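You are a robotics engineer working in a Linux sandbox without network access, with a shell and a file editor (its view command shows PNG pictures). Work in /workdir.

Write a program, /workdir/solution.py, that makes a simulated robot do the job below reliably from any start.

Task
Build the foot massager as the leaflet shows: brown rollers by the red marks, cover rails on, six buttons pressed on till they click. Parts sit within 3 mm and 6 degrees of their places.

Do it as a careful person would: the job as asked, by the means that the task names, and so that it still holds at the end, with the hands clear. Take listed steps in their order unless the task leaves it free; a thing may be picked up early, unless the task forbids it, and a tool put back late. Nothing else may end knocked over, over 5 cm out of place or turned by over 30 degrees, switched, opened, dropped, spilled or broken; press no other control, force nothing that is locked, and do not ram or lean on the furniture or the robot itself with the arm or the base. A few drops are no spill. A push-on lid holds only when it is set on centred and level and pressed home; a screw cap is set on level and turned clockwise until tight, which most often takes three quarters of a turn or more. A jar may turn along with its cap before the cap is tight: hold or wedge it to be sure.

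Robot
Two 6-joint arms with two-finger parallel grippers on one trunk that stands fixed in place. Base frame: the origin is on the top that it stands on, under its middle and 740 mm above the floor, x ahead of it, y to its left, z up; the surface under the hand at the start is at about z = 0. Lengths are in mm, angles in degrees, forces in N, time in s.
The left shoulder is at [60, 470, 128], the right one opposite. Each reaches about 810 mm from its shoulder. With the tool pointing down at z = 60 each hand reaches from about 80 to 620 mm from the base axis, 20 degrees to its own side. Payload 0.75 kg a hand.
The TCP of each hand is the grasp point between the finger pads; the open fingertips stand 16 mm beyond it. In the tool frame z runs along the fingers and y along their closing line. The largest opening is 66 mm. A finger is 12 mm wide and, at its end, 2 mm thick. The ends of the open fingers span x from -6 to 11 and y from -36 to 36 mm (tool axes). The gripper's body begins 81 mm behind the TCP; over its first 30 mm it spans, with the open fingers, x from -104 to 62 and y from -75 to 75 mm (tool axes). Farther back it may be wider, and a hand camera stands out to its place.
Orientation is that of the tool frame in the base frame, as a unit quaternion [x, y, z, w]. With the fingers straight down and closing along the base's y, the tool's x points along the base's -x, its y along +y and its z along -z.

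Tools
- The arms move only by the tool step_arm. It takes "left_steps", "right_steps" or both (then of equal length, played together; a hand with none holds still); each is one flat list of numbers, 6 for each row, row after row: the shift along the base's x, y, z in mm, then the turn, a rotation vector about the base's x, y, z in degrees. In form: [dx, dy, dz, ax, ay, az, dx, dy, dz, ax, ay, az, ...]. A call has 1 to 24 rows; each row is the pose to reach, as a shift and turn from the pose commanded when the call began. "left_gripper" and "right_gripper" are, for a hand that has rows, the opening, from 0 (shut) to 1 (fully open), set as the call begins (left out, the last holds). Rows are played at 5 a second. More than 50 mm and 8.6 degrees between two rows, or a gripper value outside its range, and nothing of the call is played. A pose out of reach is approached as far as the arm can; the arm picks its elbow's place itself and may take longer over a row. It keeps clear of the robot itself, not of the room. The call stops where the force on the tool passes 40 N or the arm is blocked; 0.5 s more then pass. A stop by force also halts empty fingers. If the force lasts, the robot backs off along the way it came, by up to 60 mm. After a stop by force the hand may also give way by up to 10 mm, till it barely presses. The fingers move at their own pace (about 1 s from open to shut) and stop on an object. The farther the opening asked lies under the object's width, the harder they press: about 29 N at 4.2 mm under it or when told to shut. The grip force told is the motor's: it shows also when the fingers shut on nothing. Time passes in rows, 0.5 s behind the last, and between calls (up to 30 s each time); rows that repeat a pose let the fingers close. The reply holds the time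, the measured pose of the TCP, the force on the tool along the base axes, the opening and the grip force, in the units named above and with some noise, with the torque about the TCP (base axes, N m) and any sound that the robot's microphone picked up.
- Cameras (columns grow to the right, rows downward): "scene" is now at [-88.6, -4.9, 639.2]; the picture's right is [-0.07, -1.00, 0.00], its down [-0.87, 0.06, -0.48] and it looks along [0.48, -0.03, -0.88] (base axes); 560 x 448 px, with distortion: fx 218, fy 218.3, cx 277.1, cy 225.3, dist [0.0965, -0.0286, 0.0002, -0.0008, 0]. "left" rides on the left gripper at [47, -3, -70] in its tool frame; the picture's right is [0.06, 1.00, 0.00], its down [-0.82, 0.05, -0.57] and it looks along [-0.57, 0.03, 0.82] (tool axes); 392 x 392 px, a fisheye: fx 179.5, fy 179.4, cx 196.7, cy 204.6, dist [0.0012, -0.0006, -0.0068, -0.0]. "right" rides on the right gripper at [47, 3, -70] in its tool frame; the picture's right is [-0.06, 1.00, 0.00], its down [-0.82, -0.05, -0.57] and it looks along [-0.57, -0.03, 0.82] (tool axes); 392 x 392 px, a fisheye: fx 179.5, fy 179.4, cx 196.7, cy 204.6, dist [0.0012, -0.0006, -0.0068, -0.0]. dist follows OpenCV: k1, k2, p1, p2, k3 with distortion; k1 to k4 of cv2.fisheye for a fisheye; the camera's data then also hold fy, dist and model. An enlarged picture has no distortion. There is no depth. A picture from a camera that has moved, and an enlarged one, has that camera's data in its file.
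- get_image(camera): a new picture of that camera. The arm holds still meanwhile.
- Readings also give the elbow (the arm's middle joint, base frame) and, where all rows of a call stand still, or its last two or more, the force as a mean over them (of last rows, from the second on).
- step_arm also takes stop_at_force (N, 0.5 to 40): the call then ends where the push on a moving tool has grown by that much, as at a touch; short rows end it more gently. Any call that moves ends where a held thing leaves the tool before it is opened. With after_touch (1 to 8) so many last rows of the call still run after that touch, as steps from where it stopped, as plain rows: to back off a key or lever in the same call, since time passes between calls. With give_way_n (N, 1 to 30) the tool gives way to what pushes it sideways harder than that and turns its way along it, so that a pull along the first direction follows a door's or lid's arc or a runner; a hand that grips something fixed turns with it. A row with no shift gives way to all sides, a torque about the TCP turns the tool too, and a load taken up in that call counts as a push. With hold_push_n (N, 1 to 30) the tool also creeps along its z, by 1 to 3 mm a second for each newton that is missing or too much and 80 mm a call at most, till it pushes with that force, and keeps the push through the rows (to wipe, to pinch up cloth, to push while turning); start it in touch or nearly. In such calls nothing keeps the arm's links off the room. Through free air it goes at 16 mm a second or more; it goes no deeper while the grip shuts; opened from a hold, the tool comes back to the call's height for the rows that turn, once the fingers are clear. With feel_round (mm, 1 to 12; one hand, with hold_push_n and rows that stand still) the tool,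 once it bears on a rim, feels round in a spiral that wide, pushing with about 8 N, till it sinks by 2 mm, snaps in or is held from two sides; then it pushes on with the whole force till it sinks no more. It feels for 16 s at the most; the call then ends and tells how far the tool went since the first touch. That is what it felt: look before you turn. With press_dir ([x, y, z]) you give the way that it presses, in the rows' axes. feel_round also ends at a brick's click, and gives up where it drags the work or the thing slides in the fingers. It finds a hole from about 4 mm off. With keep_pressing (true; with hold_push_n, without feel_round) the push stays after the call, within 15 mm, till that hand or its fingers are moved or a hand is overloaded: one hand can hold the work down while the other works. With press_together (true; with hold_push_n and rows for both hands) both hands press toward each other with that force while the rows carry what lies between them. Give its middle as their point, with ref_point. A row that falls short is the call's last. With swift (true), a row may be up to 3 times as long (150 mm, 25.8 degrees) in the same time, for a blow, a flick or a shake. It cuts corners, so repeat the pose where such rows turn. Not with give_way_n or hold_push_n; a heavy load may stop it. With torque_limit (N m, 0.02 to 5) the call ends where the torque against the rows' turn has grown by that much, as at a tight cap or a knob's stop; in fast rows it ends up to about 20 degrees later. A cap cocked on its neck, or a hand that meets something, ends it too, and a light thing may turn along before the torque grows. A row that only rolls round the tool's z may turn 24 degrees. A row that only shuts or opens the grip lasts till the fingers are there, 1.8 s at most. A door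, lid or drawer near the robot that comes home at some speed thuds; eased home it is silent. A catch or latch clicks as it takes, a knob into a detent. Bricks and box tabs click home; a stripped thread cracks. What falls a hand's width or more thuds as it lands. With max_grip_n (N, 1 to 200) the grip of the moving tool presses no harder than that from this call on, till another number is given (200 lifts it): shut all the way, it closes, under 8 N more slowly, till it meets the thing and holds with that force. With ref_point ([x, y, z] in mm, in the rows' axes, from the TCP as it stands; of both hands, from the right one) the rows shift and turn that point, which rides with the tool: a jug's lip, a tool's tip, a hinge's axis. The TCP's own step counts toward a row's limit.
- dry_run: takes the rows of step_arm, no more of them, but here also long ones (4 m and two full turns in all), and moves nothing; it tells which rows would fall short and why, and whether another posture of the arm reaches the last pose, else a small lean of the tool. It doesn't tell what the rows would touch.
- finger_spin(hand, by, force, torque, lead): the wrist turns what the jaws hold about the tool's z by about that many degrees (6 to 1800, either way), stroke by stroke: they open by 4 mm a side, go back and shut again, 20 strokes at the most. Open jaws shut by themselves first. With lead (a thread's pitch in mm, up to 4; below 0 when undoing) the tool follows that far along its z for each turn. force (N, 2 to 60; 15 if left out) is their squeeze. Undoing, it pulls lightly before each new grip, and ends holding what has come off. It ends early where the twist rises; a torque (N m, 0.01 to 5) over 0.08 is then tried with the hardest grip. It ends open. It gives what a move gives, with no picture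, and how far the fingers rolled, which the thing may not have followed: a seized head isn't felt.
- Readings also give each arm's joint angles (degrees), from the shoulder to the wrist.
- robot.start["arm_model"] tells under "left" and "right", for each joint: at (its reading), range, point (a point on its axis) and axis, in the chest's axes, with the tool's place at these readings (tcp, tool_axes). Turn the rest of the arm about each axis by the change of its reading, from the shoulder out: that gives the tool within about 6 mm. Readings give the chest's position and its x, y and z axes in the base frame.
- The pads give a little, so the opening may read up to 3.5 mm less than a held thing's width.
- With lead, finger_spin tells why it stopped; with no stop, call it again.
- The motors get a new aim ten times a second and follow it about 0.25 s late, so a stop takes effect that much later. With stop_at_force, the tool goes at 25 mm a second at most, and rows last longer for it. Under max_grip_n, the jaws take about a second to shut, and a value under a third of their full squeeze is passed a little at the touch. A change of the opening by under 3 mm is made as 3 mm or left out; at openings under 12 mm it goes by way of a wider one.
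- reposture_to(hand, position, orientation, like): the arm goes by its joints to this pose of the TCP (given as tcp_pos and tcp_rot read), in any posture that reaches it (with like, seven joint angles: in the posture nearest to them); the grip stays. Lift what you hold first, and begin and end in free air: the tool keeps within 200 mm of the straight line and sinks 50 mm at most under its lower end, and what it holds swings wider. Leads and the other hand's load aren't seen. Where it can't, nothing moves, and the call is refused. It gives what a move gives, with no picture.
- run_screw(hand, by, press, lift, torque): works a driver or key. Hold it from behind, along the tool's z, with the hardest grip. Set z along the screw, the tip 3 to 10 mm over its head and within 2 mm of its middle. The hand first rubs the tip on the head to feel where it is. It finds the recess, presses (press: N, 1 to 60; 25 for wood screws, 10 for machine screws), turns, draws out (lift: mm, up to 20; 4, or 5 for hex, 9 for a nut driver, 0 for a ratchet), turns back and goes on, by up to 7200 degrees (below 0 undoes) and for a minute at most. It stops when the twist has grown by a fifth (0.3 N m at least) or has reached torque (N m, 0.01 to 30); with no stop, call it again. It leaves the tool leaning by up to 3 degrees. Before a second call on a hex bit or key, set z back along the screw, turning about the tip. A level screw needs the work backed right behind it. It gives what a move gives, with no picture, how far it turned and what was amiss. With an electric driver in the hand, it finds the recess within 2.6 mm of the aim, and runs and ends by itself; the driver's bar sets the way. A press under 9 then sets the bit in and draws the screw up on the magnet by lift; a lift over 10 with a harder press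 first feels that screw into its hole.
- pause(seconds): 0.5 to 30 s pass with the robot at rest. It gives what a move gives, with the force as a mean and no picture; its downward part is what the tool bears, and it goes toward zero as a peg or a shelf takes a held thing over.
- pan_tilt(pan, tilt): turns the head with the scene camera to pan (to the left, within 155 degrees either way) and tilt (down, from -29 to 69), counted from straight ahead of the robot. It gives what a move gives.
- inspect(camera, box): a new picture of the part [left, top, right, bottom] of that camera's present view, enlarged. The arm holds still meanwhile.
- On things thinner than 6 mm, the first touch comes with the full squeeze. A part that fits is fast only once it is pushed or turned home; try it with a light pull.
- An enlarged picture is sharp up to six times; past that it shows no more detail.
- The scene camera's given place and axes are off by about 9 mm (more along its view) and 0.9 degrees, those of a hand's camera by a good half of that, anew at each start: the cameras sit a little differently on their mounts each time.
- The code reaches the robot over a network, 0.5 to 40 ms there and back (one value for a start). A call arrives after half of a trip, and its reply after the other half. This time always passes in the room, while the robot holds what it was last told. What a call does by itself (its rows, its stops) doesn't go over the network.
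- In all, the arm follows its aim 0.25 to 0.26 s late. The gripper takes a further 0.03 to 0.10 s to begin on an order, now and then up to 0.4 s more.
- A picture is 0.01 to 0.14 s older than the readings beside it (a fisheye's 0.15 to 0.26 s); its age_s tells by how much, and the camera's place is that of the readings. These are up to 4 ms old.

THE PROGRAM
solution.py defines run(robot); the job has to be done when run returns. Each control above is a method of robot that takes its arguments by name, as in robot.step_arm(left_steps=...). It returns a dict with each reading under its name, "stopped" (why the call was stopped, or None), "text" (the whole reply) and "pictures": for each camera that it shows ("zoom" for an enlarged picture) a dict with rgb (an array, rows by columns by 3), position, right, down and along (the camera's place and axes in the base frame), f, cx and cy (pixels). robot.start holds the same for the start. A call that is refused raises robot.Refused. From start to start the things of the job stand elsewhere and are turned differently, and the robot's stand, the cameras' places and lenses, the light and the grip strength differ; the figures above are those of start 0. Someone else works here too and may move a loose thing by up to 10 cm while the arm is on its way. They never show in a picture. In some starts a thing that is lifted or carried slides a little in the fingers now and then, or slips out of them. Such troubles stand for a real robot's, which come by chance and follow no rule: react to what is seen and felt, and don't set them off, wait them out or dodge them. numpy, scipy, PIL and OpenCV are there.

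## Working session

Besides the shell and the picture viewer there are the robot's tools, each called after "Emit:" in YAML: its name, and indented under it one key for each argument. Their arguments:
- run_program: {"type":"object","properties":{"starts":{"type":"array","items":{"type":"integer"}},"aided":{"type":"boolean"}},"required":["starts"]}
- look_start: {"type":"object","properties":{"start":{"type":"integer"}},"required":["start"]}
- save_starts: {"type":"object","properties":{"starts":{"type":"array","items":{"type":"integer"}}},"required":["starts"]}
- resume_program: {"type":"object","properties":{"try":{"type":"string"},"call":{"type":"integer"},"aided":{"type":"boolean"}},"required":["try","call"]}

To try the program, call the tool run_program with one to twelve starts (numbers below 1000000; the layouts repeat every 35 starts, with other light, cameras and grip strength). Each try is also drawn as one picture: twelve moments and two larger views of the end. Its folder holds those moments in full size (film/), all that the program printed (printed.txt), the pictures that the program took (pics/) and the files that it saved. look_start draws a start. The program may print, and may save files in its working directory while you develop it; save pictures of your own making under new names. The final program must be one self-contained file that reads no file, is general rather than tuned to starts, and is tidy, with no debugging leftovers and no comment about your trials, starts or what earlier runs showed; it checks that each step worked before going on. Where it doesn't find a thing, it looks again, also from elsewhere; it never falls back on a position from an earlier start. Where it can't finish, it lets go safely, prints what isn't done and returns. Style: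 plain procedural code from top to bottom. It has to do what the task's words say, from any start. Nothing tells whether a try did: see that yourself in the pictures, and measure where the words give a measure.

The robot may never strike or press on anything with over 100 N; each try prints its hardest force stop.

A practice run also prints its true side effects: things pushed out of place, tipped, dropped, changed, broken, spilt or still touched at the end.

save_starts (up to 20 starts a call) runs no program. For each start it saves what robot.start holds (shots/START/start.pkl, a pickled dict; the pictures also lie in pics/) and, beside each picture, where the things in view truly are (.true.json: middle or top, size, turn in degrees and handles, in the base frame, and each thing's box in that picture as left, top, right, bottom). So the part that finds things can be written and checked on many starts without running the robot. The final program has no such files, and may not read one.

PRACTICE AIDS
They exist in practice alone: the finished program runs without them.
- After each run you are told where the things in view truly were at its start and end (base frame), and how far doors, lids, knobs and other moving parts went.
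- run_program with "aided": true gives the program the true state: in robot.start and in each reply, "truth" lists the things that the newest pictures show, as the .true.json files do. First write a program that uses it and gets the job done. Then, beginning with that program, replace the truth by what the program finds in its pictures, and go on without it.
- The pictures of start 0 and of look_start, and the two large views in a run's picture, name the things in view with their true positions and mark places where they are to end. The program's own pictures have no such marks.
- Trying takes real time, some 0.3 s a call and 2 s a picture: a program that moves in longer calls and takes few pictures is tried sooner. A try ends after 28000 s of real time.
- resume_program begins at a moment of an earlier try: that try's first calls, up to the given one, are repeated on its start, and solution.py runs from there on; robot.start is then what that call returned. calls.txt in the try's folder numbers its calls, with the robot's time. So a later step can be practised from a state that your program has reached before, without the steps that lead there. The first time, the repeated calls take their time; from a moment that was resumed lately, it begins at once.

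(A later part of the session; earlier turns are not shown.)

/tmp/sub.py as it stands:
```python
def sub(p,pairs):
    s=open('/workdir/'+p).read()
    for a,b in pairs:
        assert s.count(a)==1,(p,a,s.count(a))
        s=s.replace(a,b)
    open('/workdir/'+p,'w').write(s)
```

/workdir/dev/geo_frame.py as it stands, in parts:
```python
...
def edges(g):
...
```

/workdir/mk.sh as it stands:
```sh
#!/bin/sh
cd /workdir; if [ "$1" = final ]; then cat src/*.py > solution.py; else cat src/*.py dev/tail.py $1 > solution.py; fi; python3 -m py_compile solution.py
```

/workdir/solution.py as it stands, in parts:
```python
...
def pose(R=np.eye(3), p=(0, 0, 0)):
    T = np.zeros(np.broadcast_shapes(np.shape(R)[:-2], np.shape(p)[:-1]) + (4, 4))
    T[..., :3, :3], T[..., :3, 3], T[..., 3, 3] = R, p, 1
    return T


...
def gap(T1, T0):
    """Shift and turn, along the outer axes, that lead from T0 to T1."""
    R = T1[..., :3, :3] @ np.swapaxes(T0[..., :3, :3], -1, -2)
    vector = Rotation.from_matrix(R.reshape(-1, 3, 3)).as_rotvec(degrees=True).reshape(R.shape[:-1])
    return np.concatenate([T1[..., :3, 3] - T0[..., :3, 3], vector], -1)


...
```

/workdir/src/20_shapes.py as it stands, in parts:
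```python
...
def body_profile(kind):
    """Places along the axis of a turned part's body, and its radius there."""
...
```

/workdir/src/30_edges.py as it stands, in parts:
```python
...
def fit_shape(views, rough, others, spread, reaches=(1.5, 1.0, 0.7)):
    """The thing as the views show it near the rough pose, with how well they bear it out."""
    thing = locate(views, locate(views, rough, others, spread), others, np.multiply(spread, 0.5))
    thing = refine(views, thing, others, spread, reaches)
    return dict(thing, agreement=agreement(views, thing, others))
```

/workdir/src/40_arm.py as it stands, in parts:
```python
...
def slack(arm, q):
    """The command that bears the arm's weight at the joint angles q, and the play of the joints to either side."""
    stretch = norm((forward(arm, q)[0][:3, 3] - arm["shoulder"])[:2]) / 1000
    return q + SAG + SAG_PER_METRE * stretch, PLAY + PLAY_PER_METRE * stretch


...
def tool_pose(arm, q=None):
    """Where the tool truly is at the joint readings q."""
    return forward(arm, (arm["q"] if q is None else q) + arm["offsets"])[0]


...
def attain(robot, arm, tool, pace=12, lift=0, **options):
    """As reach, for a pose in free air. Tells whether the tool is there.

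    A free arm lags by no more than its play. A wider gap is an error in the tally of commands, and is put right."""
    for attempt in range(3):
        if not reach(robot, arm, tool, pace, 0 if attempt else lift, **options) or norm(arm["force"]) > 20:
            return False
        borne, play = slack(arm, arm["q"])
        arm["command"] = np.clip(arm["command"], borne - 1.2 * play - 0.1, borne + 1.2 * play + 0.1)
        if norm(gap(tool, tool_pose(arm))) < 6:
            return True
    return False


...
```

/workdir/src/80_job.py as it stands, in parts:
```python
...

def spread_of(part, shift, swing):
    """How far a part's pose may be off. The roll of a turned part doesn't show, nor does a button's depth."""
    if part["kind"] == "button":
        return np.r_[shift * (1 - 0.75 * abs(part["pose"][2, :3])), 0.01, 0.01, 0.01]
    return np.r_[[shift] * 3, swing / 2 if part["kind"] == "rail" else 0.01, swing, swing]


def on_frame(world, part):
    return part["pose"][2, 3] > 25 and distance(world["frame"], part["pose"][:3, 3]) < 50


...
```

```bash
cd /workdir && cat dev/l1.py; python3 dev/l1.py 037_start149 896 935 | cut -c1-170
```

```text
import sys,pickle,numpy as np
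sys.path.insert(0,'dev')
from lib import *
np.set_printoptions(suppress=True,linewidth=200,precision=1)
run,a,b=sys.argv[1],int(sys.argv[2]),int(sys.argv[3])
L=pickle.load(open(f'runs/{run}/lags.pkl','rb')); rec,W=pickle.load(open(f'runs/{run}/log.pkl','rb'))
arms={x['hand']:x for x in W['arms']}
for c,h,cmd,q,f,tq,held,st,k,way,op in L:
    if a<=c<=b:
        arm=arms[h]; T=tool_pose(arm,q); C=tool_pose(arm,cmd-SAG)
        print(c,h[0],'tool',T[:3,3],'cmd-tool',gap(C,T)[:3],'lag',cmd-q-SAG,'F',f,op,st and st[:30] or '',k or '')
896 r tool [279.6 135.5  68.2] cmd-tool [-0.8  1.4  6.7] lag [ 0.1 -0.3 -0.6 -0.1  0.6  0.2] F [1.6 2.7 2.4] 19.4  
897 r tool [279.8 135.2  66.9] cmd-tool [-1.   1.6  6.2] lag [ 0.2 -0.3 -0.5 -0.3  0.3  0.5] F [-1.8 -3.9  1. ] 19.4  
898 r tool [280.  135.6  65.2] cmd-tool [-1.3  1.2  6. ] lag [ 0.1 -0.5  0.   0.3 -0.  -0.4] F [-3.8 -9.1  0.9] 19.4  
899 r tool [280.  135.7  65.1] cmd-tool [-1.3  1.   4.6] lag [ 0.1 -0.5  0.2  0.1 -0.2 -0.3] F [-1.4 -3.9  2.9] 19.4  
900 r tool [280.  136.   65.1] cmd-tool [-1.4  0.7  3.1] lag [ 0.2 -0.4  0.2 -0.1 -0.1 -0.2] F [-1.4 -3.8  3.9] 19.4  
901 r tool [280.2 136.3  64.9] cmd-tool [-1.6  0.3  1.8] lag [ 0.2 -0.3  0.3 -0.2 -0.2 -0.1] F [ 0.8 -0.2  8.8] 19.4  
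902 r tool [280.  138.7  60.6] cmd-tool [-1.3 -2.1  6. ] lag [ 0.2 -0.3 -0.9 -1.2  1.9  0.7] F [-1.  -5.  13.9] 19.4  ['hold_push_n', 'press_dir']
903 r tool [280.  138.8  60.5] cmd-tool [ 0.6  1.3 21.7] lag [-0.  -1.8 -0.4 -0.1  0.6  0.2] F [-0.9 -3.1 13.2] 19.4  
904 r tool [280.  138.8  60.5] cmd-tool [ 0.6  1.5 21.7] lag [ 0.  -1.8 -0.3 -0.1  0.4  0.2] F [-2.8 -7.1  8.7] 19.4  
905 r tool [280.  138.7  60.4] cmd-tool [ 0.6  1.6 21.8] lag [ 0.  -1.8 -0.3 -0.1  0.4  0.2] F [-1.6 -3.1  5.3] 19.4  
906 r tool [280.  138.7  60.4] cmd-tool [ 0.7  1.5 18.6] lag [ 0.  -1.7  0.   0.  -0.   0. ] F [-1.8 -3.1  5.3] 19.4  
907 r tool [282.  138.   60.8] cmd-tool [-1.3  2.2 18.2] lag [ 0.2 -1.6 -0.1 -0.   0.1 -0. ] F [0.2 0.6 0.3] 26.2  ['right_gripper']
908 r tool [278.7 134.7  76. ] cmd-tool [ 2.7  5.4 45.9] lag [-0.2 -3.3 -1.2  0.8  0.  -0.1] F [ 4.4  9.7 -1.2] 26.6  
909 r tool [277.7 134.8  77.6] cmd-tool [ 5.8  4.5 44.5] lag [-0.4 -3.3 -1.   0.4 -0.3 -0.2] F [-0.   0.6 -2.9] 26.6  
910 r tool [279.7 136.8  82.9] cmd-tool [ 4.4  3.4 39.8] lag [-0.3 -3.2 -0.2  0.4 -0.8  0.2] F [ 1.4  3.2 -1.9] 26.6  
911 r tool [280.3 134.9  91. ] cmd-tool [ 1.7  2.5 39. ] lag [-0.1 -2.9 -1.   0.3  0.5 -0. ] F [-0.4 -1.6 -2.9] 26.6  
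912 r tool [280.3 135.4  95.5] cmd-tool [ 0.9  2.3 34.7] lag [-0.1 -2.8 -0.3  0.6 -0.2 -0.3] F [-1.4 -2.5 -2.2] 26.6  
913 r tool [ 457.4 -333.2   86.6] cmd-tool [ 1.4 -4.8 23.1] lag [-1.1 -2.7 -0.9  1.1  1.7 -2.1] F [ 6.2  3.2 -0.9] 33.4  ['right_gripper']
914 r tool [ 455.4 -338.6   89.4] cmd-tool [ 6.5  3.1 23.9] lag [-0.3 -2.3 -1.6  0.8  0.5 -0.7] F [ 1.5  0.8 -3.7] 33.4  ['right_gripper']
915 r tool [ 457.7 -336.5   93.5] cmd-tool [ 4.2  1.  19.9] lag [-0.2 -2.2 -0.9  0.2  0.3  0.1] F [ 0.4  0.2 -3.2] 33.4  ['right_gripper']
917 r tool [ 456.6 -337.2   98.2] cmd-tool [ 3.1  1.  18.2] lag [-0.1 -2.2 -0.5  0.2  0.  -0.2] F [-0.9 -0.  -3. ] 33.4  
918 r tool [ 475.3 -368.7   95.9] cmd-tool [4.2 1.  9.5] lag [ 0.1 -0.6 -1.  -0.2  0.4  0.7] F [-5.4 -1.  -0.4] 33.4  ['right_gripper']
921 r tool [ 481.1 -360.4   98.6] cmd-tool [-1.1 -0.3 14.3] lag [-0.2 -1.8 -0.1  0.3  0.8  0.3] F [ 7.4  1.1 -0.4] 33.4  ['right_gripper']
922 r tool [ 478.3 -361.    44.8] cmd-tool [1.4 0.3 4.7] lag [-0.2 -0.3 -0.4  0.4  0.5  0. ] F [ 0.2 -0.1  2.1] 33.4  
924 r tool [ 479.1 -360.9   21.2] cmd-tool [-0.6  1.2  2.7] lag [ 0.  -0.3  0.   0.4  0.3  0.2] F [1.4 0.1 2.5] 33.4  
925 r tool [ 478.4 -358.2   18.6] cmd-tool [-0.2  1.5  3.9] lag [ 0.2 -0.6  0.2  0.  -0.   0.4] F [-0.  -0.2  2. ] 33.4  
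926 r tool [ 479.4 -358.6   18. ] cmd-tool [ 3.2 -0.1  7.3] lag [-0.1 -0.8 -0.3 -0.   0.1 -0. ] F [-3.5 -0.5  1.3] 33.4  
927 r tool [ 479.7 -359.    18. ] cmd-tool [3.  0.3 7.4] lag [-0.1 -0.7 -0.4  0.2  0.3 -0.1] F [-3.4 -0.4  1. ] 19.8  ['right_gripper']
928 r tool [ 476.3 -359.9   44.5] cmd-tool [ 7.1  0.6 18.7] lag [-0.1 -1.8 -1.1 -0.   0.5  0.3] F [ 0.5  0.1 -3.7] 19.8  
931 r tool [ 473.8 -360.4  101.3] cmd-tool [ 4.9 -0.7 18.9] lag [-0.1 -1.7 -1.2 -0.4  0.6  0.4] F [ 0.5 -0.1 -3.5] 19.8  
933 r tool [ 50.2 152.5 104.9] cmd-tool [0.7 2.9 8.1] lag [-0.  -0.3 -0.7 -0.1 -0.1  0.4] F [ -0.9 -10.4  -1.1] 19.8  
935 r tool [ 52.9 154.2  25. ] cmd-tool [1.1 0.6 4. ] lag [-0.1 -0.4  0.  -0.1 -0.   0.5] F [-0.   1.7  2.5] 19.8  
```

```bash
cd /workdir && grep -l "truly" -r runs/037_start171 --include=*.txt --include=*.json | head; ls runs/037_start171/film; cat src/70_plan.py; sed -n 60,100p src/60_room.py
```

```text
00_0s.png
01_67s.png
02_128s.png
03_206s.png
04_323s.png
05_496s.png
06_723s.png
07_828s.png
08_984s.png
09_1175s.png
10_1350s.png
11_1578s.png
# ---------------------------------------------------------------- planning

def grips(kind):
    """Poses that such a part may have in the tool's axes, and what speaks against each.

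    In a tight spot a roller may be taken by the end of its axle, with the fingers leaning away from its body."""
    pitches = np.arange(-180, 180, 7.5) if kind == "button" else np.arange(-37.5, 46, 7.5)
    choices = grid(pitches, list(DEPTHS[kind]), list(OFF_CENTRE[kind]))
    pitch, depth, along = choices[(abs(choices[:, 2]) < 50) | (choices[:, 0] * np.sign(choices[:, 2]) < -20)].T
    places = np.stack([0 * pitch + FINGER_MIDDLE, 0 * pitch, depth], 1)
    poses = pose(about("y", pitch) @ DOWN @ UPRIGHT[kind], places) @ pose(p=np.outer(-along, [1, 0, 0]))
    return poses, np.array([DEPTHS[kind][a] + OFF_CENTRE[kind][b] for a, b in zip(depth, along)])


def grip_width(kind, grip):
    """How wide the part is where the fingers take it."""
    by_axle = kind in ROLLERS and abs(carry(inv(grip), [FINGER_MIDDLE, 0, 8])[0]) > BODY_END - 2
    return 2 * AXLE_RADIUS if by_axle else WIDTHS[kind]


def alike(kind, T):
    """The poses in which such a part looks just as it does at T."""
    rolls = about("x", [0] if kind == "rail" else np.arange(0, 360, 7.5))
    turns = pose(rolls if kind == "button" else np.r_[rolls, about("z", 180) @ rolls])
    return (T[..., None, :, :] @ turns).reshape(-1, 4, 4)


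def effort(arm, tools):
    """What speaks against working with the tool in these poses, also that it has failed in one like them."""
    tilt, slope = angle_between(tools[..., :3, 2], -UP), 90 - angle_between(tools[..., :3, 1], UP)
    cost = strain(arm, tools) + (tilt / 32) ** 2 + (slope / 18) ** 2 + 0.5 * strain(arm, drawn_back(tools, 60))
    for T in arm["failed"]:
        cost = cost + (norm((tools - T)[..., :3, :] * [50, 50, 50, 1], axis=(-2, -1)) < 18)
    return np.where(tilt < 52, cost, np.inf)


def easiest(arm, grip, goals, opening, things, overlap=0):
    """The cost and the number of the goal that the arm serves best with this grip, clear of the things."""
    tools = goals @ inv(grip)
    costs, (points, room) = effort(arm, tools), hand_points(opening)
    for k in np.argsort(costs)[:26]:
        if costs[k] == np.inf:
            break
        path = np.array([drawn_back(tools[k], way) for way in (0, 12, 30, 55)])
        if clearance(carry(path, points), room, things, overlap) > -overlap:
            return costs[k], k
    return np.inf, None


def seat_goals(world, seats):
    return alike(seats[0]["kind"], np.array([seated(world, seat)["pose"] for seat in seats]))


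def ways_down(kind, grip):
    """The tool's tilts at which the part may be set on the table, with the work that is then still left."""
    tilts = np.arange(-45, 36, 2.5)
    leaning = angle_between(DOWN @ about("y", tilts) @ grip[:3, 0], UP)
    if kind == "button":
        left = np.select([leaning < 18, abs(leaning - 88) < 17], [leaning / 30, 5 + abs(leaning - 88) / 30], 20)
    else:
        left = abs(leaning - 90) / 3
    return tilts, left + (tilts / 45) ** 2


def ready_to_fit(part):
    return part["kind"] != "button" or part["pose"][2, 0] > 0.995 and part.get("flat", True)


def fitting_effort(arm, kind, grip, goals):
    """What speaks against fitting a part with this grip. A button is aimed best when seen along its axis."""
    if grip[2, 0 if kind == "button" else 2] > -0.6 or kind == "button" and grip[2, 3] > FINGERTIP:
        return np.inf
    slant = angle_between(arm["mount"][:3, 3] - grip[:3, 3], grip[:3, 0]) if kind == "button" else 0
    return effort(arm, goals @ inv(grip)).min() + (slant / 15) ** 2


def plan(world, part, seats):
    """The best way to take the part: the arm, the grip, the opening and the part's pose that goes with it. Or None.

    Where there is little room, the fingers open less, and at the worst they brush past what is in the way."""
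    kind, things = part["kind"], [thing for thing in everything(world) if thing is not part]
    (poses, costs), starts, goals = grips(kind), alike(kind, part["pose"]), seat_goals(world, seats)
    options, best = [], {"cost": np.inf}
    fitting = [[CARE * fitting_effort(arm, kind, grip, goals) for grip in poses] for arm in world["arms"]]
    relay = RELAY + min(np.min(fitting), 15)
    for arm, onwards in zip(world["arms"], fitting):
        for grip, cost, onward in zip(poses, costs + effort(arm, starts @ inv(poses)[:, None]).min(1), onwards):
            if cost < np.inf:
                options.append((cost + relay + ways_down(kind, grip)[1].min(), arm, grip, False))
                options += [(cost + onward, arm, grip, True)] if ready_to_fit(part) else []
    for spare, overlap, penalty in SQUEEZES:
        for bound, arm, grip, direct in sorted(options, key=lambda option: option[0]):
            if bound + penalty >= best["cost"]:
                break
            opening = grip_width(kind, grip) + spare
            cost, k = easiest(arm, grip, starts, opening, things, overlap)
            cost += bound + penalty - effort(arm, starts @ inv(grip)).min()
            if direct and cost < best["cost"]:
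                onward = easiest(arm, grip, goals, WIDTHS[kind] + 5, things)[0]
                cost += CARE * (onward - effort(arm, goals @ inv(grip)).min())
            if cost < best["cost"]:
                best = {"cost": cost, "arm": arm, "grip": grip, "opening": opening + 1, "pose": starts[k],
                        "direct": direct, "tight": penalty > 0}
    return best if "arm" in best else None


def underside(part):
    """The height of the part's lowest point."""
    T = part["pose"]
    if part["kind"] == "rail":
        return carry(T, grid(*[(-1, 1)] * 3) * RAIL_HALF)[:, 2].min()
    s, r = PROFILES[part["kind"]]
    if part["kind"] in ROLLERS:
        s, r = np.r_[s, -AXLE_END, AXLE_END], np.r_[r, AXLE_RADIUS, AXLE_RADIUS]
    return T[2, 3] + (s * T[2, 0] - r * norm(T[:2, 0])).min()


def place_to_set_down(world, arm, seats):
    """A pose of the tool that sets its part on the bare table, where the work can best go on. Or None."""
    part, things, top = arm["held"], everything(world), top_view([scene_view(world)], 12, world["leaflet"])
    kind, (tilts, left) = part["kind"], ways_down(part["kind"], part["pose"])
    taken = opened(top["wood"] + top["brown"] + top["green"], 3)
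    taken = np.r_[CELLS[taken > 0, :2][::3], [[0, 0]]]
    spots = grid(np.arange(50, 500, 20), np.arange(-420, 421, 20), [5])
    spots = spots[np.min([distance(thing, spots) for thing in things], 0) > 32] * [1, 1, 0]
    goals = seat_goals(world, seats)
    taker = min(world["arms"], key=lambda other: norm(goals[:, :3, 3] - other["shoulder"], axis=1).min())
    (points, room), found = hand_points(arm["opening"] + 10), []
    for tilt, work in sorted(zip(tilts, left), key=lambda pair: pair[1])[:6]:
        tools = pose(about("z", np.arange(0, 360, 15)) @ DOWN @ about("y", tilt))
        height = 0.7 - underside(dict(part, pose=tools[0] @ part["pose"]))
        places = spots[:, None] + height * UP - (tools @ part["pose"])[:, :3, 3] * [1, 1, 0]
        tools = pose(tools[:, :3, :3], places).reshape(-1, 4, 4)
        far = norm(tools[:, :3, 3] - (taker if work < 5 else arm)["shoulder"], axis=1)
        costs = work + effort(arm, tools) + ((far - 380) / 160) ** 2
        for k in np.argsort(costs)[:600]:
            laid = dict(part, pose=tools[k] @ part["pose"])
            if costs[k] == np.inf or len(found) >= 6:
                break
            body, girth = part_points(laid)
            if (all(norm(gap(tools[k], other)) > 70 for _, other in found)
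                    and norm(body[:, None, :2] - taken, axis=2).min() > girth[0] + 12
                    and clearance(body, girth + 12, things, -50) > 0
                    and clearance(carry(tools[k], points), room, things, -2) > 0):
                onward = plan(world, at_rest(laid), seats) or {"cost": 100}
                found.append((work + effort(arm, tools[k]) + onward["cost"], tools[k]))
        if found:
            return min(found, key=lambda pair: pair[0])[1]
    return None


def at_rest(part):
    """The part as it lies once it is let go just over the table."""
    T, kind = part["pose"], part["kind"]
    if kind == "button" and T[2, 0] > 0.8:
        return {"kind": kind, "pose": pose(UPRIGHT[kind], [*T[:2, 3], RESTING[kind]])}
    height = WIDTHS[kind] / 2 if kind == "button" else RESTING[kind]
    return {"kind": kind, "pose": pose(about("z", heading(T[:3, 0])), [*T[:2, 3], height])}




    return points, np.full(len(points), radius)


def clearance(points, room, things, floor=0.0):
    """How much more room than they need these points have, from the things and from the floor."""
    least = (points[..., 2] - room).min() - floor
    low, high = points.reshape(-1, 3).min(0), points.reshape(-1, 3).max(0)
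    for thing in things:
        middle = thing["pose"][:3, 3]
        if norm(np.clip(middle, low, high) - middle) < thing_size(thing) + 40:
            least = min(least, (distance(thing, points) - room).min())
    return least


def load_points(arm, opening=None):
    """The points of the hand and of what it holds."""
    pieces = [hand_points(arm["opening"] if opening is None else opening)]
    pieces += [part_points(arm["held"])] if arm["held"] else []
    return [np.concatenate(piece) for piece in zip(*pieces)]


def drawn_back(tool, height):
    """The tool's pose, drawn up by this height, square to its closing line."""
    way = UP - tool[..., 2:3, 1] * tool[..., :3, 1]
    return pose(tool[..., :3, :3], tool[..., :3, 3] + height * way / np.maximum(way[..., 2:], 0.4))


def hovering(tool, points, room):
    """The tool's pose, drawn up till all its points are at travelling height."""
    return drawn_back(tool, max(0.0, TRAVEL_HEIGHT - (carry(tool, points)[:, 2] - room).min()))


def travel(world, arm, tool, opening=None):
    """Takes the tool to this pose on an arc that keeps clear of everything, once the other arm is out of the way."""
    for other in world["arms"]:
        if other is not arm:
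            park(world, other)
    return fly(world, arm, tool, opening)


def fly(world, arm, tool, opening=None):
```

```bash
cd /workdir && cat src/20_shapes.py src/30_edges.py
```

```text
# ---------------------------------------------------------------- shapes

def body_profile(kind):
    """Places along the axis of a turned part's body, and its radius there."""
    if kind == "button":
        corners = np.array(BUTTON_SECTION)
        pieces = [np.linspace(a, b, int(norm(b - a) / 0.8), endpoint=False) for a, b in zip(corners, corners[1:])]
        return np.concatenate(pieces + [corners[-1:]]).T
    s = np.linspace(-BODY_END, BODY_END, 73)
    inner, outer, shape = BODIES[kind]
    if kind == "smooth":
        return s, np.interp(abs(s), [shape, BODY_END], [outer, inner])
    return s, inner + (outer - inner) * abs(np.sin(np.pi * s / RIBS[kind])) ** shape


BUTTON_SECTION = ((-9, 9.0), (-6.4, 10.45), (3.3, 10.45), (7.1, 8.0), (9.2, 0.1))
BODIES = {"smooth": (13.8, 15.9, 31.2), "ribbed": (13.3, 16.0, 1), "green": (13.3, 15.8, 0.8)}
BODY_END = 43.55
RIBS = {"ribbed": BODY_END / 6, "green": BODY_END / 3}
PROFILES = {kind: body_profile(kind) for kind in ROLLERS + ("button",)}
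AXLE_END, AXLE_RADIUS, RAIL_HALF, RAIL_HOLE, BUTTON_HOLE, PEG_RADIUS = 53.0, 3.25, (105, 11, 5.9), 4.6, 4.3, 3.95
FINGERTIP, CHAMFER = 14.2, 1.0


def finger_section(back):
    """The span of a finger in the tool's x, and outwards from the opening, so far behind its tip."""
    return -1.35 - 0.363 * back, 8.63 + 0.19 * back + 0.7 * np.maximum(back - 45, 0), 0.1 * back, 1.6 + 0.457 * back


def thing_size(thing):
    """How far the thing reaches from its origin."""
    if "half" in thing:
        return norm(thing["half"])
    return {"button": 14, "frame": 170, "peg": 14, "rail": 108, "fingers": 110}.get(thing["kind"], 56)


def box_distance(P, half, middle=(0, 0, 0)):
    d = np.abs(P - middle) - half
    return np.maximum(np.maximum(d[..., 0], d[..., 1]), d[..., 2])


def distance(thing, points):
    """About how far the points lie from the thing; below zero inside it."""
    P = carry(inv(thing["pose"]), points)
    kind, x, y, z = thing["kind"], P[..., 0], P[..., 1], P[..., 2]
    if kind in PROFILES:
        s, r = PROFILES[kind]
        body = np.maximum(np.hypot(y, z) - np.interp(x, s, r), abs(x) - s[-1])
        if kind == "button":
            return np.maximum(body, norm(P, axis=-1) - 12.2)
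        return np.minimum(body, np.maximum(np.hypot(y, z) - AXLE_RADIUS, abs(x) - AXLE_END))
    if kind == "rail":
        return np.maximum(box_distance(P, RAIL_HALF), RAIL_HOLE - np.hypot(abs(x) - PEGS[1], y))
    if kind == "frame":
        x, y = np.minimum(abs(x), abs(abs(x) - WALLS[2])), abs(y)
        beside = np.minimum(np.minimum(abs(y - SLOTS[2]), abs(y - SLOTS[3])) - 4.8, 105 - y)
        teeth = np.maximum(np.maximum(-beside, z - WALL_TOP), z - WALL_TOP + 2 - beside)
        wall = np.maximum(np.maximum(x - 11, y - 105), np.minimum(z - SLOT_FLOOR, teeth))
        peg = np.maximum(np.hypot(x, y - PEGS[1]) - PEG_RADIUS, z - PEG_TOP)
        return np.minimum(np.minimum(wall, peg), box_distance(P, (123, 105, PLATE_TOP)))
    if kind == "peg":
        r = np.hypot(y, z) - PEG_RADIUS
        return np.maximum(np.maximum(r, x), 0.7 * (r + x + CHAMFER))
    if kind == "fingers":
        y, back = abs(y) - thing["opening"] / 2, FINGERTIP - z
        x0, x1, y0, y1 = finger_section(back)
        slider = box_distance(np.stack([x, y, back], -1), (25, 20, 20), (-1, 27, 69))
        return np.minimum(slider, np.max([-back, back - 50, x0 - x, x - x1, y0 - y, y - y1], axis=0))
    if kind == "post":
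        return np.maximum(np.hypot(x, y) - thing["half"][0], abs(z) - thing["half"][2])
    return box_distance(P, thing["half"])


def lines(ends, step):
    """Points along straight edges, and the edges' directions."""
    points, directions = [], []
    for a, b in np.array(ends, float):
        count = max(2, int(norm(b - a) / step))
        points.append(a + np.outer(np.arange(1, count + 1) / (count + 1), b - a))
        directions.append(np.tile(unit(b - a), (count, 1)))
    return np.concatenate(points), np.concatenate(directions)


def circle(middle, radius, axis, count):
    a = np.radians(np.arange(count) * 360 / count)
    ring = np.roll(np.stack([0 * a, np.cos(a), np.sin(a)], 1), "xyz".index(axis), 1)
    return middle + radius * ring, np.cross(np.eye(3)["xyz".index(axis)], ring)


def flanks(foot, top, eye, step):
    """The two lines along which the rays from the eye graze a peg."""
    side = PEG_RADIUS * unit(np.cross(np.subtract(top, foot), eye - top))
    return lines([(foot + d, top + d) for d in (side, -side)], step)


def turned_contour(s, r, eye, steps=48):
    """Where the rays from the eye graze a body turned about x, and the contour's direction there."""
    ds, dr = np.repeat(np.diff(s), 2), np.repeat(np.diff(r), 2)
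    a = np.radians(np.linspace(0, 360, steps + 1))
    ring, axis = np.stack([0 * a, np.cos(a), np.sin(a)], 1), np.array([1.0, 0, 0])
    P = np.repeat(s, 2)[1:-1, None, None] * axis + np.repeat(r, 2)[1:-1, None, None] * ring
    N = unit(ds[:, None, None] * ring - dr[:, None, None] * axis)
    facing, both, found = ((eye - P) * N).sum(2), np.concatenate([P, N], 2), []
    for i, j in ((np.s_[:-1], np.s_[1:]), (np.s_[::2, :-1], np.s_[::2, 1:])):
        at = facing[i] * facing[j] < 0
        t = (facing[i][at] / (facing[i][at] - facing[j][at]))[:, None]
        found.append(both[i][at] * (1 - t) + both[j][at] * t)
    P, N = np.split(np.concatenate(found), 2, 1)
    return P, unit(np.cross(N, eye - P))


def frame_edges():
    ends = []
    for s in (-1, 1):
        for z in (1, PLATE_TOP - 1):
            ends += [[(-121, 106 * s, z), (121, 106 * s, z)], [(124 * s, -103, z), (124 * s, 103, z)]]
        ends += [[(19 * s, y, 11.8), (92.3 * s, y, 11.8)] for y in (-103.3, -91.2)]
        ends += [[(x * s, -103.3, 11.8), (x * s, -91.2, 11.8)] for x in (19, 92.3)]
    teeth = list(zip([-105] + [y + 4.8 for y in SLOTS], [y - 4.8 for y in SLOTS] + [105]))
    for wall in WALLS:
        for x in (wall - 11, wall + 11):
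            ends.append([(x, -105, PLATE_TOP), (x, 105, PLATE_TOP)])
            ends += [[(x, a + 2, WALL_TOP), (x, b - 2, WALL_TOP)] for a, b in teeth]
            ends += [[(x, y - 4.8, SLOT_FLOOR), (x, y + 4.8, SLOT_FLOOR)] for y in SLOTS]
        across = [(y, z) for a, b in teeth for y, z in ((a, WALL_TOP - 2), (a + 2, WALL_TOP),
                                                        (b, WALL_TOP - 2), (b - 2, WALL_TOP))]
        across += [(y + d, SLOT_FLOOR) for y in SLOTS for d in (-4.8, 4.8)]
        ends += [[(wall - 11, y, z), (wall + 11, y, z)] for y, z in across]
    return lines(ends, 5)


FRAME_EDGES = frame_edges()


def outline(thing, eye):
    """Points on the edges that the thing shows to the eye, and the edges' directions, in its own axes."""
    kind, eye = thing["kind"], carry(inv(thing["pose"]), eye)
    if kind == "button":
        s, r = PROFILES[kind]
        pieces = [turned_contour(np.r_[s[0], s, s[-1]], np.r_[0, r, 0], eye, 72)]
        if eye[0] < s[0]:
            pieces += [circle([s[0], 0, 0], radius, "x", 24) for radius in (BUTTON_HOLE, r[0])]
    elif kind in ROLLERS:
        s, r = PROFILES[kind]
        end_s = np.r_[np.linspace(s[-1], AXLE_END - 1, 7), AXLE_END, AXLE_END]
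        end_r = np.r_[[AXLE_RADIUS] * 7, AXLE_RADIUS - 1, 0]
        pieces = [turned_contour(np.r_[-end_s[::-1], s, end_s], np.r_[end_r[::-1], r, end_r], eye)]
        if abs(eye[0]) > s[-1] + 8:
            pieces.append(circle([np.sign(eye[0]) * s[-1], 0, 0], r[-1], "x", 24))
    elif kind == "rail":
        corners = grid(*[(-1, 1)] * 3) * RAIL_HALF
        pieces = [lines([(a, b) for a, b in itertools.combinations(corners, 2) if (a != b).sum() == 1], 3)]
        pieces += [circle([x, 0, np.sign(eye[2]) * RAIL_HALF[2]], RAIL_HOLE, "z", 24) for x in PEGS]
    elif kind == "mat":
        corners = np.multiply([(1, 1, 1), (1, -1, 1), (-1, -1, 1), (-1, 1, 1)], MAT_HALF)
        pieces = [lines(list(zip(corners, np.roll(corners, 1, 0))), 3)]
    elif kind == "frame":
        pieces = [FRAME_EDGES] + [flanks([x, y, WALL_TOP + 1], [x, y, PEG_TOP], eye, 4) for x, y in grid(WALLS, PEGS)]
    elif kind == "peg":
        pieces = [circle([0, 0, 0], PEG_RADIUS - CHAMFER, "x", 36), circle([-CHAMFER, 0, 0], PEG_RADIUS, "x", 36),
                  flanks([-8, 0, 0], [-CHAMFER, 0, 0], eye, 0.8)]
    else:
        tip, outer, inner = finger_section(0), finger_section(30), finger_section(45)
        path = np.array([(outer[1], outer[3], -30), (tip[1], tip[3], 0), (tip[1], tip[2], 0), (tip[0], tip[2], 0),
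                         (inner[0], inner[2], -45)]) + [0, thing["opening"] / 2, FINGERTIP]
        pieces = [lines(list(zip(side, side[1:])), 0.8) for side in (path, path * [1, -1, 1])]
    return [np.concatenate(part) for part in zip(*pieces)]


# ---------------------------------------------------------------- fitting shapes to pictures

def told_camera(picture):
    U, _, V = np.linalg.svd(np.stack([picture["right"], picture["down"], picture["along"]], 1))
    return pose(U @ V, picture["position"])


def make_view(picture, camera):
    """A picture with its camera's pose, brought to a common brightness."""
    image = picture["rgb"].astype(np.float32)
    image *= 150 / max(np.percentile(image[::4, ::4].max(2), 80), 40)
    return dict(picture, pose=camera, image=cv2.GaussianBlur(image, (0, 0), 0.7), fields={})


def pixels(view, points):
    X = carry(inv(view["pose"]), points)
    x, y, z = X[..., 0], X[..., 1], X[..., 2]
    if view.get("model") == "fisheye":
        r = np.hypot(x, y) + 1e-9
        t = np.minimum(np.arctan2(r, z), 1.6)
        scale = t * np.polyval(np.r_[view["dist"][::-1], 1], t * t) / r
    else:
        scale = 1 / np.maximum(z, 1e-3)
        if view.get("model") == "radial":
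            k1, k2, _, _, k3 = view["dist"]
            scale = scale * np.polyval([k3, k2, k1, 1], np.minimum((x * x + y * y) * scale ** 2, 3))
    return np.stack([view["cx"] + view["f"] * scale * x, view["cy"] + view.get("fy", view["f"]) * scale * y], -1) - 0.5


def sample(image, uv, how=cv2.INTER_LINEAR):
    return cv2.remap(image, uv.astype(np.float32), None, how, borderMode=cv2.BORDER_REPLICATE)


def in_picture(view, uv, margin=4):
    inside = ((uv > margin) & (uv < np.array(view["rgb"].shape[1::-1]) - margin)).all(-1)
    if view.get("model") == "fisheye":
        inside &= norm(uv - [view["cx"], view["cy"]], axis=-1) < view["f"]
    return inside


def hidden(points, eye, things, margin):
    """Which of the points lie behind the things, or within the margin of doing so."""
    rays, lengths, result = unit(eye - points), norm(eye - points, axis=1)[:, None], np.zeros(len(points), bool)
    steps = np.r_[np.geomspace(0.8, 30, 22), np.arange(33, 195, 3)] + max(margin, 0) * 2
    for thing in things:
        size, offset = thing_size(thing), thing["pose"][:3, 3] - points
        ahead = (offset * rays).sum(1)
        near = ~result & (norm(np.cross(offset, rays), axis=1) < size) & (ahead > -size)
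        if near.any():
            skipped = np.maximum(ahead[near, None] - size, 0)
            march = points[near, None] + rays[near, None] * np.minimum(skipped + steps, lengths[near] - 10)[..., None]
            result[near] = (distance(thing, march) < margin).any(1)
    return result


def visible_edges(view, thing, others):
    """The points of the thing's edges that the view shows, and the edges' directions. Its rails count to a frame."""
    eye, found = view["pose"][:3, 3], []
    pieces = [thing] + [dict(part, pose=thing["pose"] @ part["pose"]) for part in thing.get("parts", [])]
    for piece in pieces:
        if piece is thing or piece["kind"] == "rail":
            P, D = outline(piece, eye)
            X, D = carry(piece["pose"], P), D @ piece["pose"][:3, :3].T
            keep = in_picture(view, pixels(view, X))
            keep[keep] = ~hidden(X[keep], eye, [other for other in others if other is not thing], 1.0)
            keep[keep] = ~hidden(X[keep], eye, [other for other in pieces if other is not piece], 0.2)
            keep[keep] = ~hidden(X[keep], eye, [piece], -0.15)
            found.append((X[keep], D[keep]))
    X, D = (np.concatenate(part) for part in zip(*found))
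    spacing = {"button": 0.8, "peg": 0.5}.get(thing["kind"], 1.2)
    cells = np.round(pixels(view, X) / pixels_per_mm(view, thing["pose"]) / spacing)
    _, spaced = np.unique(cells @ [1, 1e4], return_index=True)
    return carry(inv(thing["pose"]), X[spaced]), D[spaced] @ thing["pose"][:3, :3]


def edge_motion(view, T, P, D):
    """Pixels of edge points, the edges' normals there, and how the pixels move when the pose T changes."""
    uv = pixels(view, carry(T, P))
    normal = unit(pixels(view, carry(T, P + 0.1 * D)) - uv)[:, ::-1] * [1, -1]
    return uv, normal, (pixels(view, carry(T @ twist(0.01 * np.eye(6)), P)) - uv) / 0.01


def pixels_per_mm(view, T):
    return view["f"] / norm(T[:3, 3] - view["pose"][:3, 3])


def find_edges(view, uv, normal, reach):
    """How far along each normal the likeliest edge lies, and whether there is one."""
    steps = np.arange(-np.ceil(reach) - 1, reach + 1.5, 0.5)
    track = uv[:, None] + steps[:, None] * normal[:, None]
    sideways = (normal[:, ::-1] * [1, -1])[:, None]
    colours = sum(sample(view["image"], track + k * sideways, cv2.INTER_CUBIC) for k in (-1, 0, 1)) / 3
    change = norm(colours[:, 2:] - colours[:, :-2], axis=2)
    before, here, after, steps = change[:, :-2], change[:, 1:-1], change[:, 2:], steps[2:-2]
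    merit = ((here >= before) & (here > after)) * np.minimum(here, 25) * np.exp(-1.4 * (steps / reach) ** 2)
    best = np.arange(len(uv)), merit.argmax(1)
    bend = np.minimum(before[best] - 2 * here[best] + after[best], -1e-6)
    return steps[best[1]] + 0.25 * (before[best] - after[best]) / bend, (merit[best] > 0) & (here[best] > 4)


def refine(views, thing, others, spread, reaches=(2.0, 1.2, 0.6)):
    """The thing, moved till its edges lie on those in the views, with the share of them that is found.

    The spread tells how far off the given pose may be, along and about the thing's own axes."""
    fit, x, doubt = dict(thing, share=0.0, count=0), np.zeros(6), np.diag(np.asarray(spread, float) ** -2)
    others = [other for other in others if other is not thing]
    for reach in reaches:
        rows, offsets, widths, total = [np.zeros((0, 6))], [[]], [[]], 0
        for view in views:
            P, D = visible_edges(view, fit, others)
            if len(P):
                uv, normal, motion = edge_motion(view, fit["pose"], P, D)
                span = max(2.0, reach * pixels_per_mm(view, fit["pose"]))
                offset, found = find_edges(view, uv, normal, span)
                rows.append((motion * normal).sum(2).T[found])
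                offsets.append(offset[found])
                widths.append(np.full(found.sum(), span / 4))
                total += len(P)
        A, b, width = np.concatenate(rows), np.concatenate(offsets), np.concatenate(widths)
        if len(b) < 10:
            return dict(fit, share=0.0, count=0)
        step = np.zeros(6)
        for _ in range(12):
            weight = 0.25 / (width ** 2 + (A @ step - b) ** 2)
            sureness = A.T @ (A * weight[:, None]) + doubt
            step = np.linalg.solve(sureness, A.T @ (weight * b) - doubt @ x)
        x, count = x + step, (abs(A @ step - b) < 1.6 * width).sum()
        fit.update(pose=fit["pose"] @ twist(step), share=count / total, count=count, sureness=sureness)
    return fit


def edge_field(view, blur):
    """For each pixel, which way an edge runs through it (the angle is doubled) and which way it gets redder."""
    if blur not in view["fields"]:
        image = cv2.GaussianBlur(view["image"], (0, 0), blur)
        gx, gy = cv2.Sobel(image, -1, 1, 0) * blur / 12, cv2.Sobel(image, -1, 0, 1) * blur / 12
        xx, xy, yy = (gx * gx).sum(2), (gx * gy).sum(2), (gy * gy).sum(2)
        tint = np.log((image[..., 0] + 6) / (image[..., 1] + 6))
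        redder = np.stack([cv2.Sobel(tint, -1, 1, 0), cv2.Sobel(tint, -1, 0, 1)], 2) * blur / 8
        view["fields"][blur] = np.dstack([np.stack([xx - yy, 2 * xy], 2) / (xx + yy + 16)[..., None],
                                          redder / np.hypot(norm(redder, axis=2), 0.04)[..., None]])
    return view["fields"][blur]


def expected_edges(view, thing, others, blur):
    """The view's edge field, and for the thing's edges their pixels, normals, motion, weight and the field due."""
    P, D = visible_edges(view, thing, others)
    uv, normal, motion = edge_motion(view, thing["pose"], P, D)
    X, roller = carry(thing["pose"], P), thing["kind"] in ROLLERS
    across = unit(np.cross(X - view["pose"][:3, 3], D @ thing["pose"][:3, :3].T))
    inwards = (distance(thing, X + 0.8 * across) < -0.1) * 1.0 - (distance(thing, X - 0.8 * across) < -0.1)
    inwards *= np.sign(((pixels(view, X + across) - uv) * normal).sum(1))
    inwards *= np.where(roller & (abs(P[:, 0]) > BODY_END + 0.5), REDNESS["axle"], REDNESS.get(thing["kind"], 0))
    wanted = np.c_[normal[:, 0] ** 2 - normal[:, 1] ** 2, 2 * normal[:, 0] * normal[:, 1], inwards[:, None] * normal]
    field = edge_field(view, max(1.25, np.round(4 * blur * pixels_per_mm(view, thing["pose"])) / 4))
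    return field, uv, normal, motion, 1.0 + 3 * (roller & (abs(P[:, 0]) > BODY_END - 2)), wanted.astype(np.float32)


def match(field, uv, wanted):
    """How well the field at these pixels is as wanted. The right change of tint counts for it, a wrong one hardly."""
    terms = sample(field, uv) * wanted
    return terms[..., 0] + terms[..., 1] + np.maximum(terms[..., 2] + terms[..., 3], -0.1)


def agreement(views, thing, others):
    """How well the views bear the thing's edges out: about 0 if not at all, and about 1 if well."""
    total, weights = 0.0, 10.0
    for view in views:
        field, uv, _, _, weight, wanted = expected_edges(view, thing, others, 0.35)
        if len(uv):
            total, weights = total + match(field, uv[None], wanted)[0] @ weight, weights + weight.sum()
    return total / weights


def locate(views, thing, others, spread):
    """The thing, moved to where its edges agree best with the views, by a search over the spread."""
    rng, spread, clues = np.random.default_rng(0), np.asarray(spread, float), []
    for view in views:
        field, uv, normal, motion, weight, wanted = expected_edges(view, thing, others, 0.7)
        if len(uv) >= 10:
            A = (motion * normal).sum(2).T * spread
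            leverage = ((A @ inv(A.T @ A + 30 * len(A) ** 0.5 * np.eye(6))) * A).sum(1)
            shares = np.cumsum(weight * (leverage + 0.5 * leverage.mean()))
            chosen = np.searchsorted(shares, (np.arange(160) + 0.5) / 160 * shares[-1])
            clues.append((field, uv[chosen], motion[:, chosen], wanted[chosen]))
    if not clues:
        return thing
    tries = rng.normal(size=(4000, 6)) * rng.choice([0.3, 1, 1], (4000, 1))
    for k in range(10):
        score = np.mean([match(field, uv + np.tensordot(tries * spread, motion, 1), wanted).mean(1)
                         for field, uv, motion, wanted in clues], 0) - 0.003 * (tries ** 2).sum(1)
        best = tries[np.argsort(-score)[:20]]
        tries = np.r_[best, np.repeat(best, 25, 0) + rng.normal(size=(500, 6)) * 0.35 * 0.75 ** k]
    return dict(thing, pose=thing["pose"] @ twist(best[0] * spread))


def fit_shape(views, rough, others, spread, reaches=(1.5, 1.0, 0.7)):
    """The thing as the views show it near the rough pose, with how well they bear it out."""
    thing = locate(views, locate(views, rough, others, spread), others, np.multiply(spread, 0.5))
    thing = refine(views, thing, others, spread, reaches)
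    return dict(thing, agreement=agreement(views, thing, others))
```

```bash
cd /workdir && cat mk.sh && cat > src/00_head.py <<'E'
"""Builds the foot massager: eight rollers into the frame, three rails over them, six buttons on the pegs.

The head's camera finds the things by their colours, and the hands' cameras measure them by their edges. Each part
is looked at before it is taken, in the fingers, over its seat and once it is let go.

Lengths are in mm and angles in degrees. A pose is a 4 x 4 matrix. A thing is a dict with its kind and its pose.
The own x of a roller, rail or button runs along its length or axis (a button's from the hole to the dome).
The frame's own x runs along the rollers, and its red marks lie towards its own -y.
"""
import itertools

import cv2
import numpy as np
from numpy.linalg import inv, norm
from scipy.optimize import least_squares
from scipy.spatial.transform import Rotation

UP = np.array([0.0, 0.0, 1.0])
DOWN = np.diag([-1.0, 1.0, -1.0])  # the tool's axes with the fingers straight down

# The kit. The rows of rollers are counted from the red marks.
ROLLERS, ROWS = ("smooth", "ribbed", "green"), ("smooth", "ribbed", "green", "ribbed")
NAMES = {"smooth": "brown roller", "ribbed": "ribbed roller", "green": "green roller", "rail": "cover rail",
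         "button": "button"}
WALLS, SLOTS, PEGS = (-111.3, 0.0, 111.3), (-68.25, -22.75, 22.75, 68.25), (-93.2, 93.2)
PLATE_TOP, SLOT_FLOOR, AXLE_HEIGHT, WALL_TOP, PEG_TOP = 11.6, 26.3, 30.4, 35.6, 57.0
PEG_RADIUS, CHAMFER, RAIL_HALF, RAIL_HOLE, BUTTON_HOLE = 3.95, 1.0, (105, 11, 5.9), 4.6, 4.3
BODY_END, AXLE_END, AXLE_RADIUS = 43.55, 53.0, 3.25
BODIES = {"smooth": (13.8, 15.9, 31.2), "ribbed": (13.3, 16.0, 1), "green": (13.3, 15.8, 0.8)}
RIBS = {"ribbed": BODY_END / 6, "green": BODY_END / 3}
BUTTON_SECTION = ((-9, 9.0), (-6.4, 10.45), (3.3, 10.45), (7.1, 8.0), (9.2, 0.1))
WIDTHS = dict.fromkeys(ROLLERS, 31.5) | {"rail": 22.0, "button": 21.0}
RESTING = dict.fromkeys(ROLLERS, 15.7) | {"rail": 6.0, "button": 9.0}  # a part's middle over what it lies on
UPRIGHT = dict.fromkeys(NAMES, np.eye(3)) | {"button": np.array([[0, 0, -1], [0, 1, 0], [1, 0, 0.0]])}

# The room: half the sizes of its boxes, and the cells in which the table is mapped.
LEAFLET_HALF, MAT_HALF, BASKET_HALF, TABLE_HALF = (3, 214, 153), (145, 105, 4), (147, 106, 44), (398, 610, 0)
CELL = 2.5
CELLS = np.stack(np.meshgrid(np.arange(-50, 770, CELL), np.arange(-520, 620, CELL), 0, indexing="ij"), -1)[:, :, 0]

# The robot. Its soft joints sag and have play, the more so the farther the arm is stretched.
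SHOULDER, UPPER_ARM, FOREARM, WRIST_TO_TOOL = (60.0, 470.0, 128.0), (59.5, 0.0, 300.0), 300.0, 199.7
LOWEST, HIGHEST = np.array([-165, -95, 30, -120, 12, -167]), np.array([165, 67, 171, 120, 122, 167])
SAG, SAG_PER_METRE = np.array([0, 0, -0.25, 0, -0.09, 0]), np.array([0, -2.56, 0, 0, 0, 0])
PLAY, PLAY_PER_METRE = np.array([0.2, 0.25, 0.55, 0.22, 0.25, 0.3]), np.array([0, 1.6, 0, 0, 0, 0])
FINGERTIP, FINGER_MIDDLE = 14.2, 3.6
HEAD_POSES = ((0, 60), (0, 60), (8, 56), (-8, 64))
PARK, TRAVEL_HEIGHT = (260, 420, 280), 85

# Seeing: how the parts look, and the least scores at which one counts as seated, or as lying loose on the frame.
FOOTPRINTS = dict.fromkeys(ROLLERS, (43, 15)) | {"rail": (104, 11), "button": (0, 10)}
LOOKS = {"smooth": "brown", "ribbed": "rough", "green": "green", "rail": "plain", "button": "brown"}
REDNESS = {"smooth": 0.7, "ribbed": 0.7, "green": -0.7, "rail": 0.7, "button": 0.7, "axle": -0.7, "mat": -0.7}
RECOGNISED = dict.fromkeys(ROLLERS, 0.33) | {"rail": 0.5, "button": 0.75}
CONVINCING = dict.fromkeys(NAMES, 1.37) | {"ribbed": 1.15, "button": 1.15}

# Taking: where a part may lie in the fingers and what that costs. A squeeze is the room to spare in the opening,
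# how far the fingers may brush into other things, and the cost. A relay sets the part down to take it anew.
DEPTHS = dict.fromkeys(ROLLERS, {4: 0, 6: 0.8, 10.5: 2.6})
DEPTHS |= {"rail": {10.5: 0, 12.5: 0.8}, "button": {10: 0, 11.5: 0.6, 15: 9}}
OFF_CENTRE = dict.fromkeys(ROLLERS, {0: 0, -22: 5, 22: 5, -52: 7, 52: 7})
OFF_CENTRE |= {"rail": {-45.5: 0, 0: 0.7, 45.5: 5}, "button": {0: 0}}
SQUEEZES = ((11, 0, 0), (7, 0, 4), (5, 1, 8), (4, 3, 13), (4, 6, 19))
RELAY, CARE = 3.0, 1.5

# Fitting: the heights over its seat at which a part is aimed, is guided by the seat and may be let go; where it
# waits while the pegs are measured; the weights of its errors; and the shifts of the aim, attempt by attempt.
GATES = dict.fromkeys(ROLLERS, 21.5) | {"rail": 23.5, "button": 11.0}
GUIDED = dict.fromkeys(ROLLERS, 9.0) | {"rail": 18.0, "button": 5.5}
ENTERED = dict.fromkeys(ROLLERS, 10.0) | {"rail": 16.0, "button": 4.5}
ASIDE = dict.fromkeys(ROLLERS, (0, 0, 0)) | {"rail": (0, 26, 0), "button": (-20, 0, 0)}
AIMS = dict.fromkeys(ROLLERS, (1.3, 1.3, 0.4, 0.4, 0.4, 1))
AIMS |= {"rail": (1.6, 1.6, 0.4, 0.6, 0.6, 3), "button": (1.5, 1.5, 0.4, 0.3, 0.3, 0.05)}
MISSES = ((0, 0, 0), (0, 0, 0), (1.3, 0, 0), (-1.3, 0, 0), (0, 1.2, 0), (0, -1.2, 0), (0, 0, 0))
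E
cat > /tmp/e.py <<'E'
import sys,glob; sys.path.insert(0,'/tmp')
from sub import sub
s=open('src/20_shapes.py').read()
a=s.index('BUTTON_SECTION = ('); b=s.index('def finger_section')
s=s[:a]+'PROFILES = {kind: body_profile(kind) for kind in ROLLERS + ("button",)}\n\n\n'+s[b:]
open('src/20_shapes.py','w').write(s)
s=open('src/80_job.py').read()
a=s.index('def spread_of'); b=s.index('def on_frame')
sp=s[a:b]; s=s[:a]+s[b:]
open('src/80_job.py','w').write(s)
sub('src/30_edges.py',[('def fit_shape(',sp+'def fit_shape(')])
sub('src/40_arm.py',[('''        borne, play = slack(arm, arm["q"])
        arm["command"] = np.clip(arm["command"], borne - 1.2 * play - 0.1, borne + 1.2 * play + 0.1)
        if norm(gap(tool, tool_pose(arm))) < 6:
            return True
''','''        (borne, play), there = slack(arm, arm["q"]), norm(gap(tool, tool_pose(arm))) < 6
        lag = 1.2 * play + 0.1 if there else play
        arm["command"] = np.clip(arm["command"], borne - lag, borne + lag)
        if there:
            return True
''')])
fs=sorted(glob.glob('src/*.py'))
for f in fs:
    t=open(f).read().strip('\n')+'\n'
    open(f,'w').write(('' if f==fs[0] else '\n\n')+t)
E
python3 /tmp/e.py; ./mk.sh final; python3 - <<'E'
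import ast,re
s=open('/workdir/solution.py').read(); t=ast.parse(s)
print(len(s.splitlines()),[i+1 for i,l in enumerate(s.splitlines()) if len(l)>120], '\n\n\n\n' in s)
names=[n.name for n in t.body if isinstance(n,ast.FunctionDef)]+[x.id for n in t.body if isinstance(n,ast.Assign) for x in ast.walk(n.targets[0]) if isinstance(x,ast.Name)]
loads=[x.id for x in ast.walk(t) if isinstance(x,ast.Name) and isinstance(x.ctx,ast.Load)]
print('unused',[n for n in names if n not in loads], 'dups',[n for n in set(names) if names.count(n)>1])
for f in t.body:
    if isinstance(f,ast.FunctionDef):
        st={x.id for x in ast.walk(f) if isinstance(x,ast.Name) and isinstance(x.ctx,ast.Store)}|{a.arg for a in f.args.args}
        ld={x.id for x in ast.walk(f) if isinstance(x,ast.Name) and isinstance(x.ctx,ast.Load)}
        u=st-ld-{'_'}
        sh=st&set(names)
        if u or sh: print(f.name,'unused',u,'shadows',sh)
print('no doc',[f.name for f in t.body if isinstance(f,ast.FunctionDef) and not ast.get_docstring(f)])
E
python3 -c "import solution"
```

```text
#!/bin/sh
cd /workdir; if [ "$1" = final ]; then cat src/*.py > solution.py; else cat src/*.py dev/tail.py $1 > solution.py; fi; python3 -m py_compile solution.py
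1852 [] False
unused ['run'] dups []
body_profile unused set() shadows {'corners'}
outline unused set() shadows {'corners'}
find_edges unused set() shadows {'reach'}
refine unused set() shadows {'reach'}
place_to_set_down unused {'kind'} shadows set()
no doc ['pose', 'raised', 'carry', 'unit', 'angle_between', 'heading', 'grid', 'box_distance', 'circle', 'frame_edges', 'told_camera', 'pixels', 'sample', 'in_picture', 'pixels_per_mm', 'read_tool', 'make_arm', 'readings_for', 'fingers', 'set_fingers', 'table_grey', 'make_world', 'seated', 'all_seats', 'mats', 'everything', 'fly', 'box_around', 'with_merit', 'seat_goals', 'ready_to_fit', 'on_frame', 'hover_over', 'run']
```

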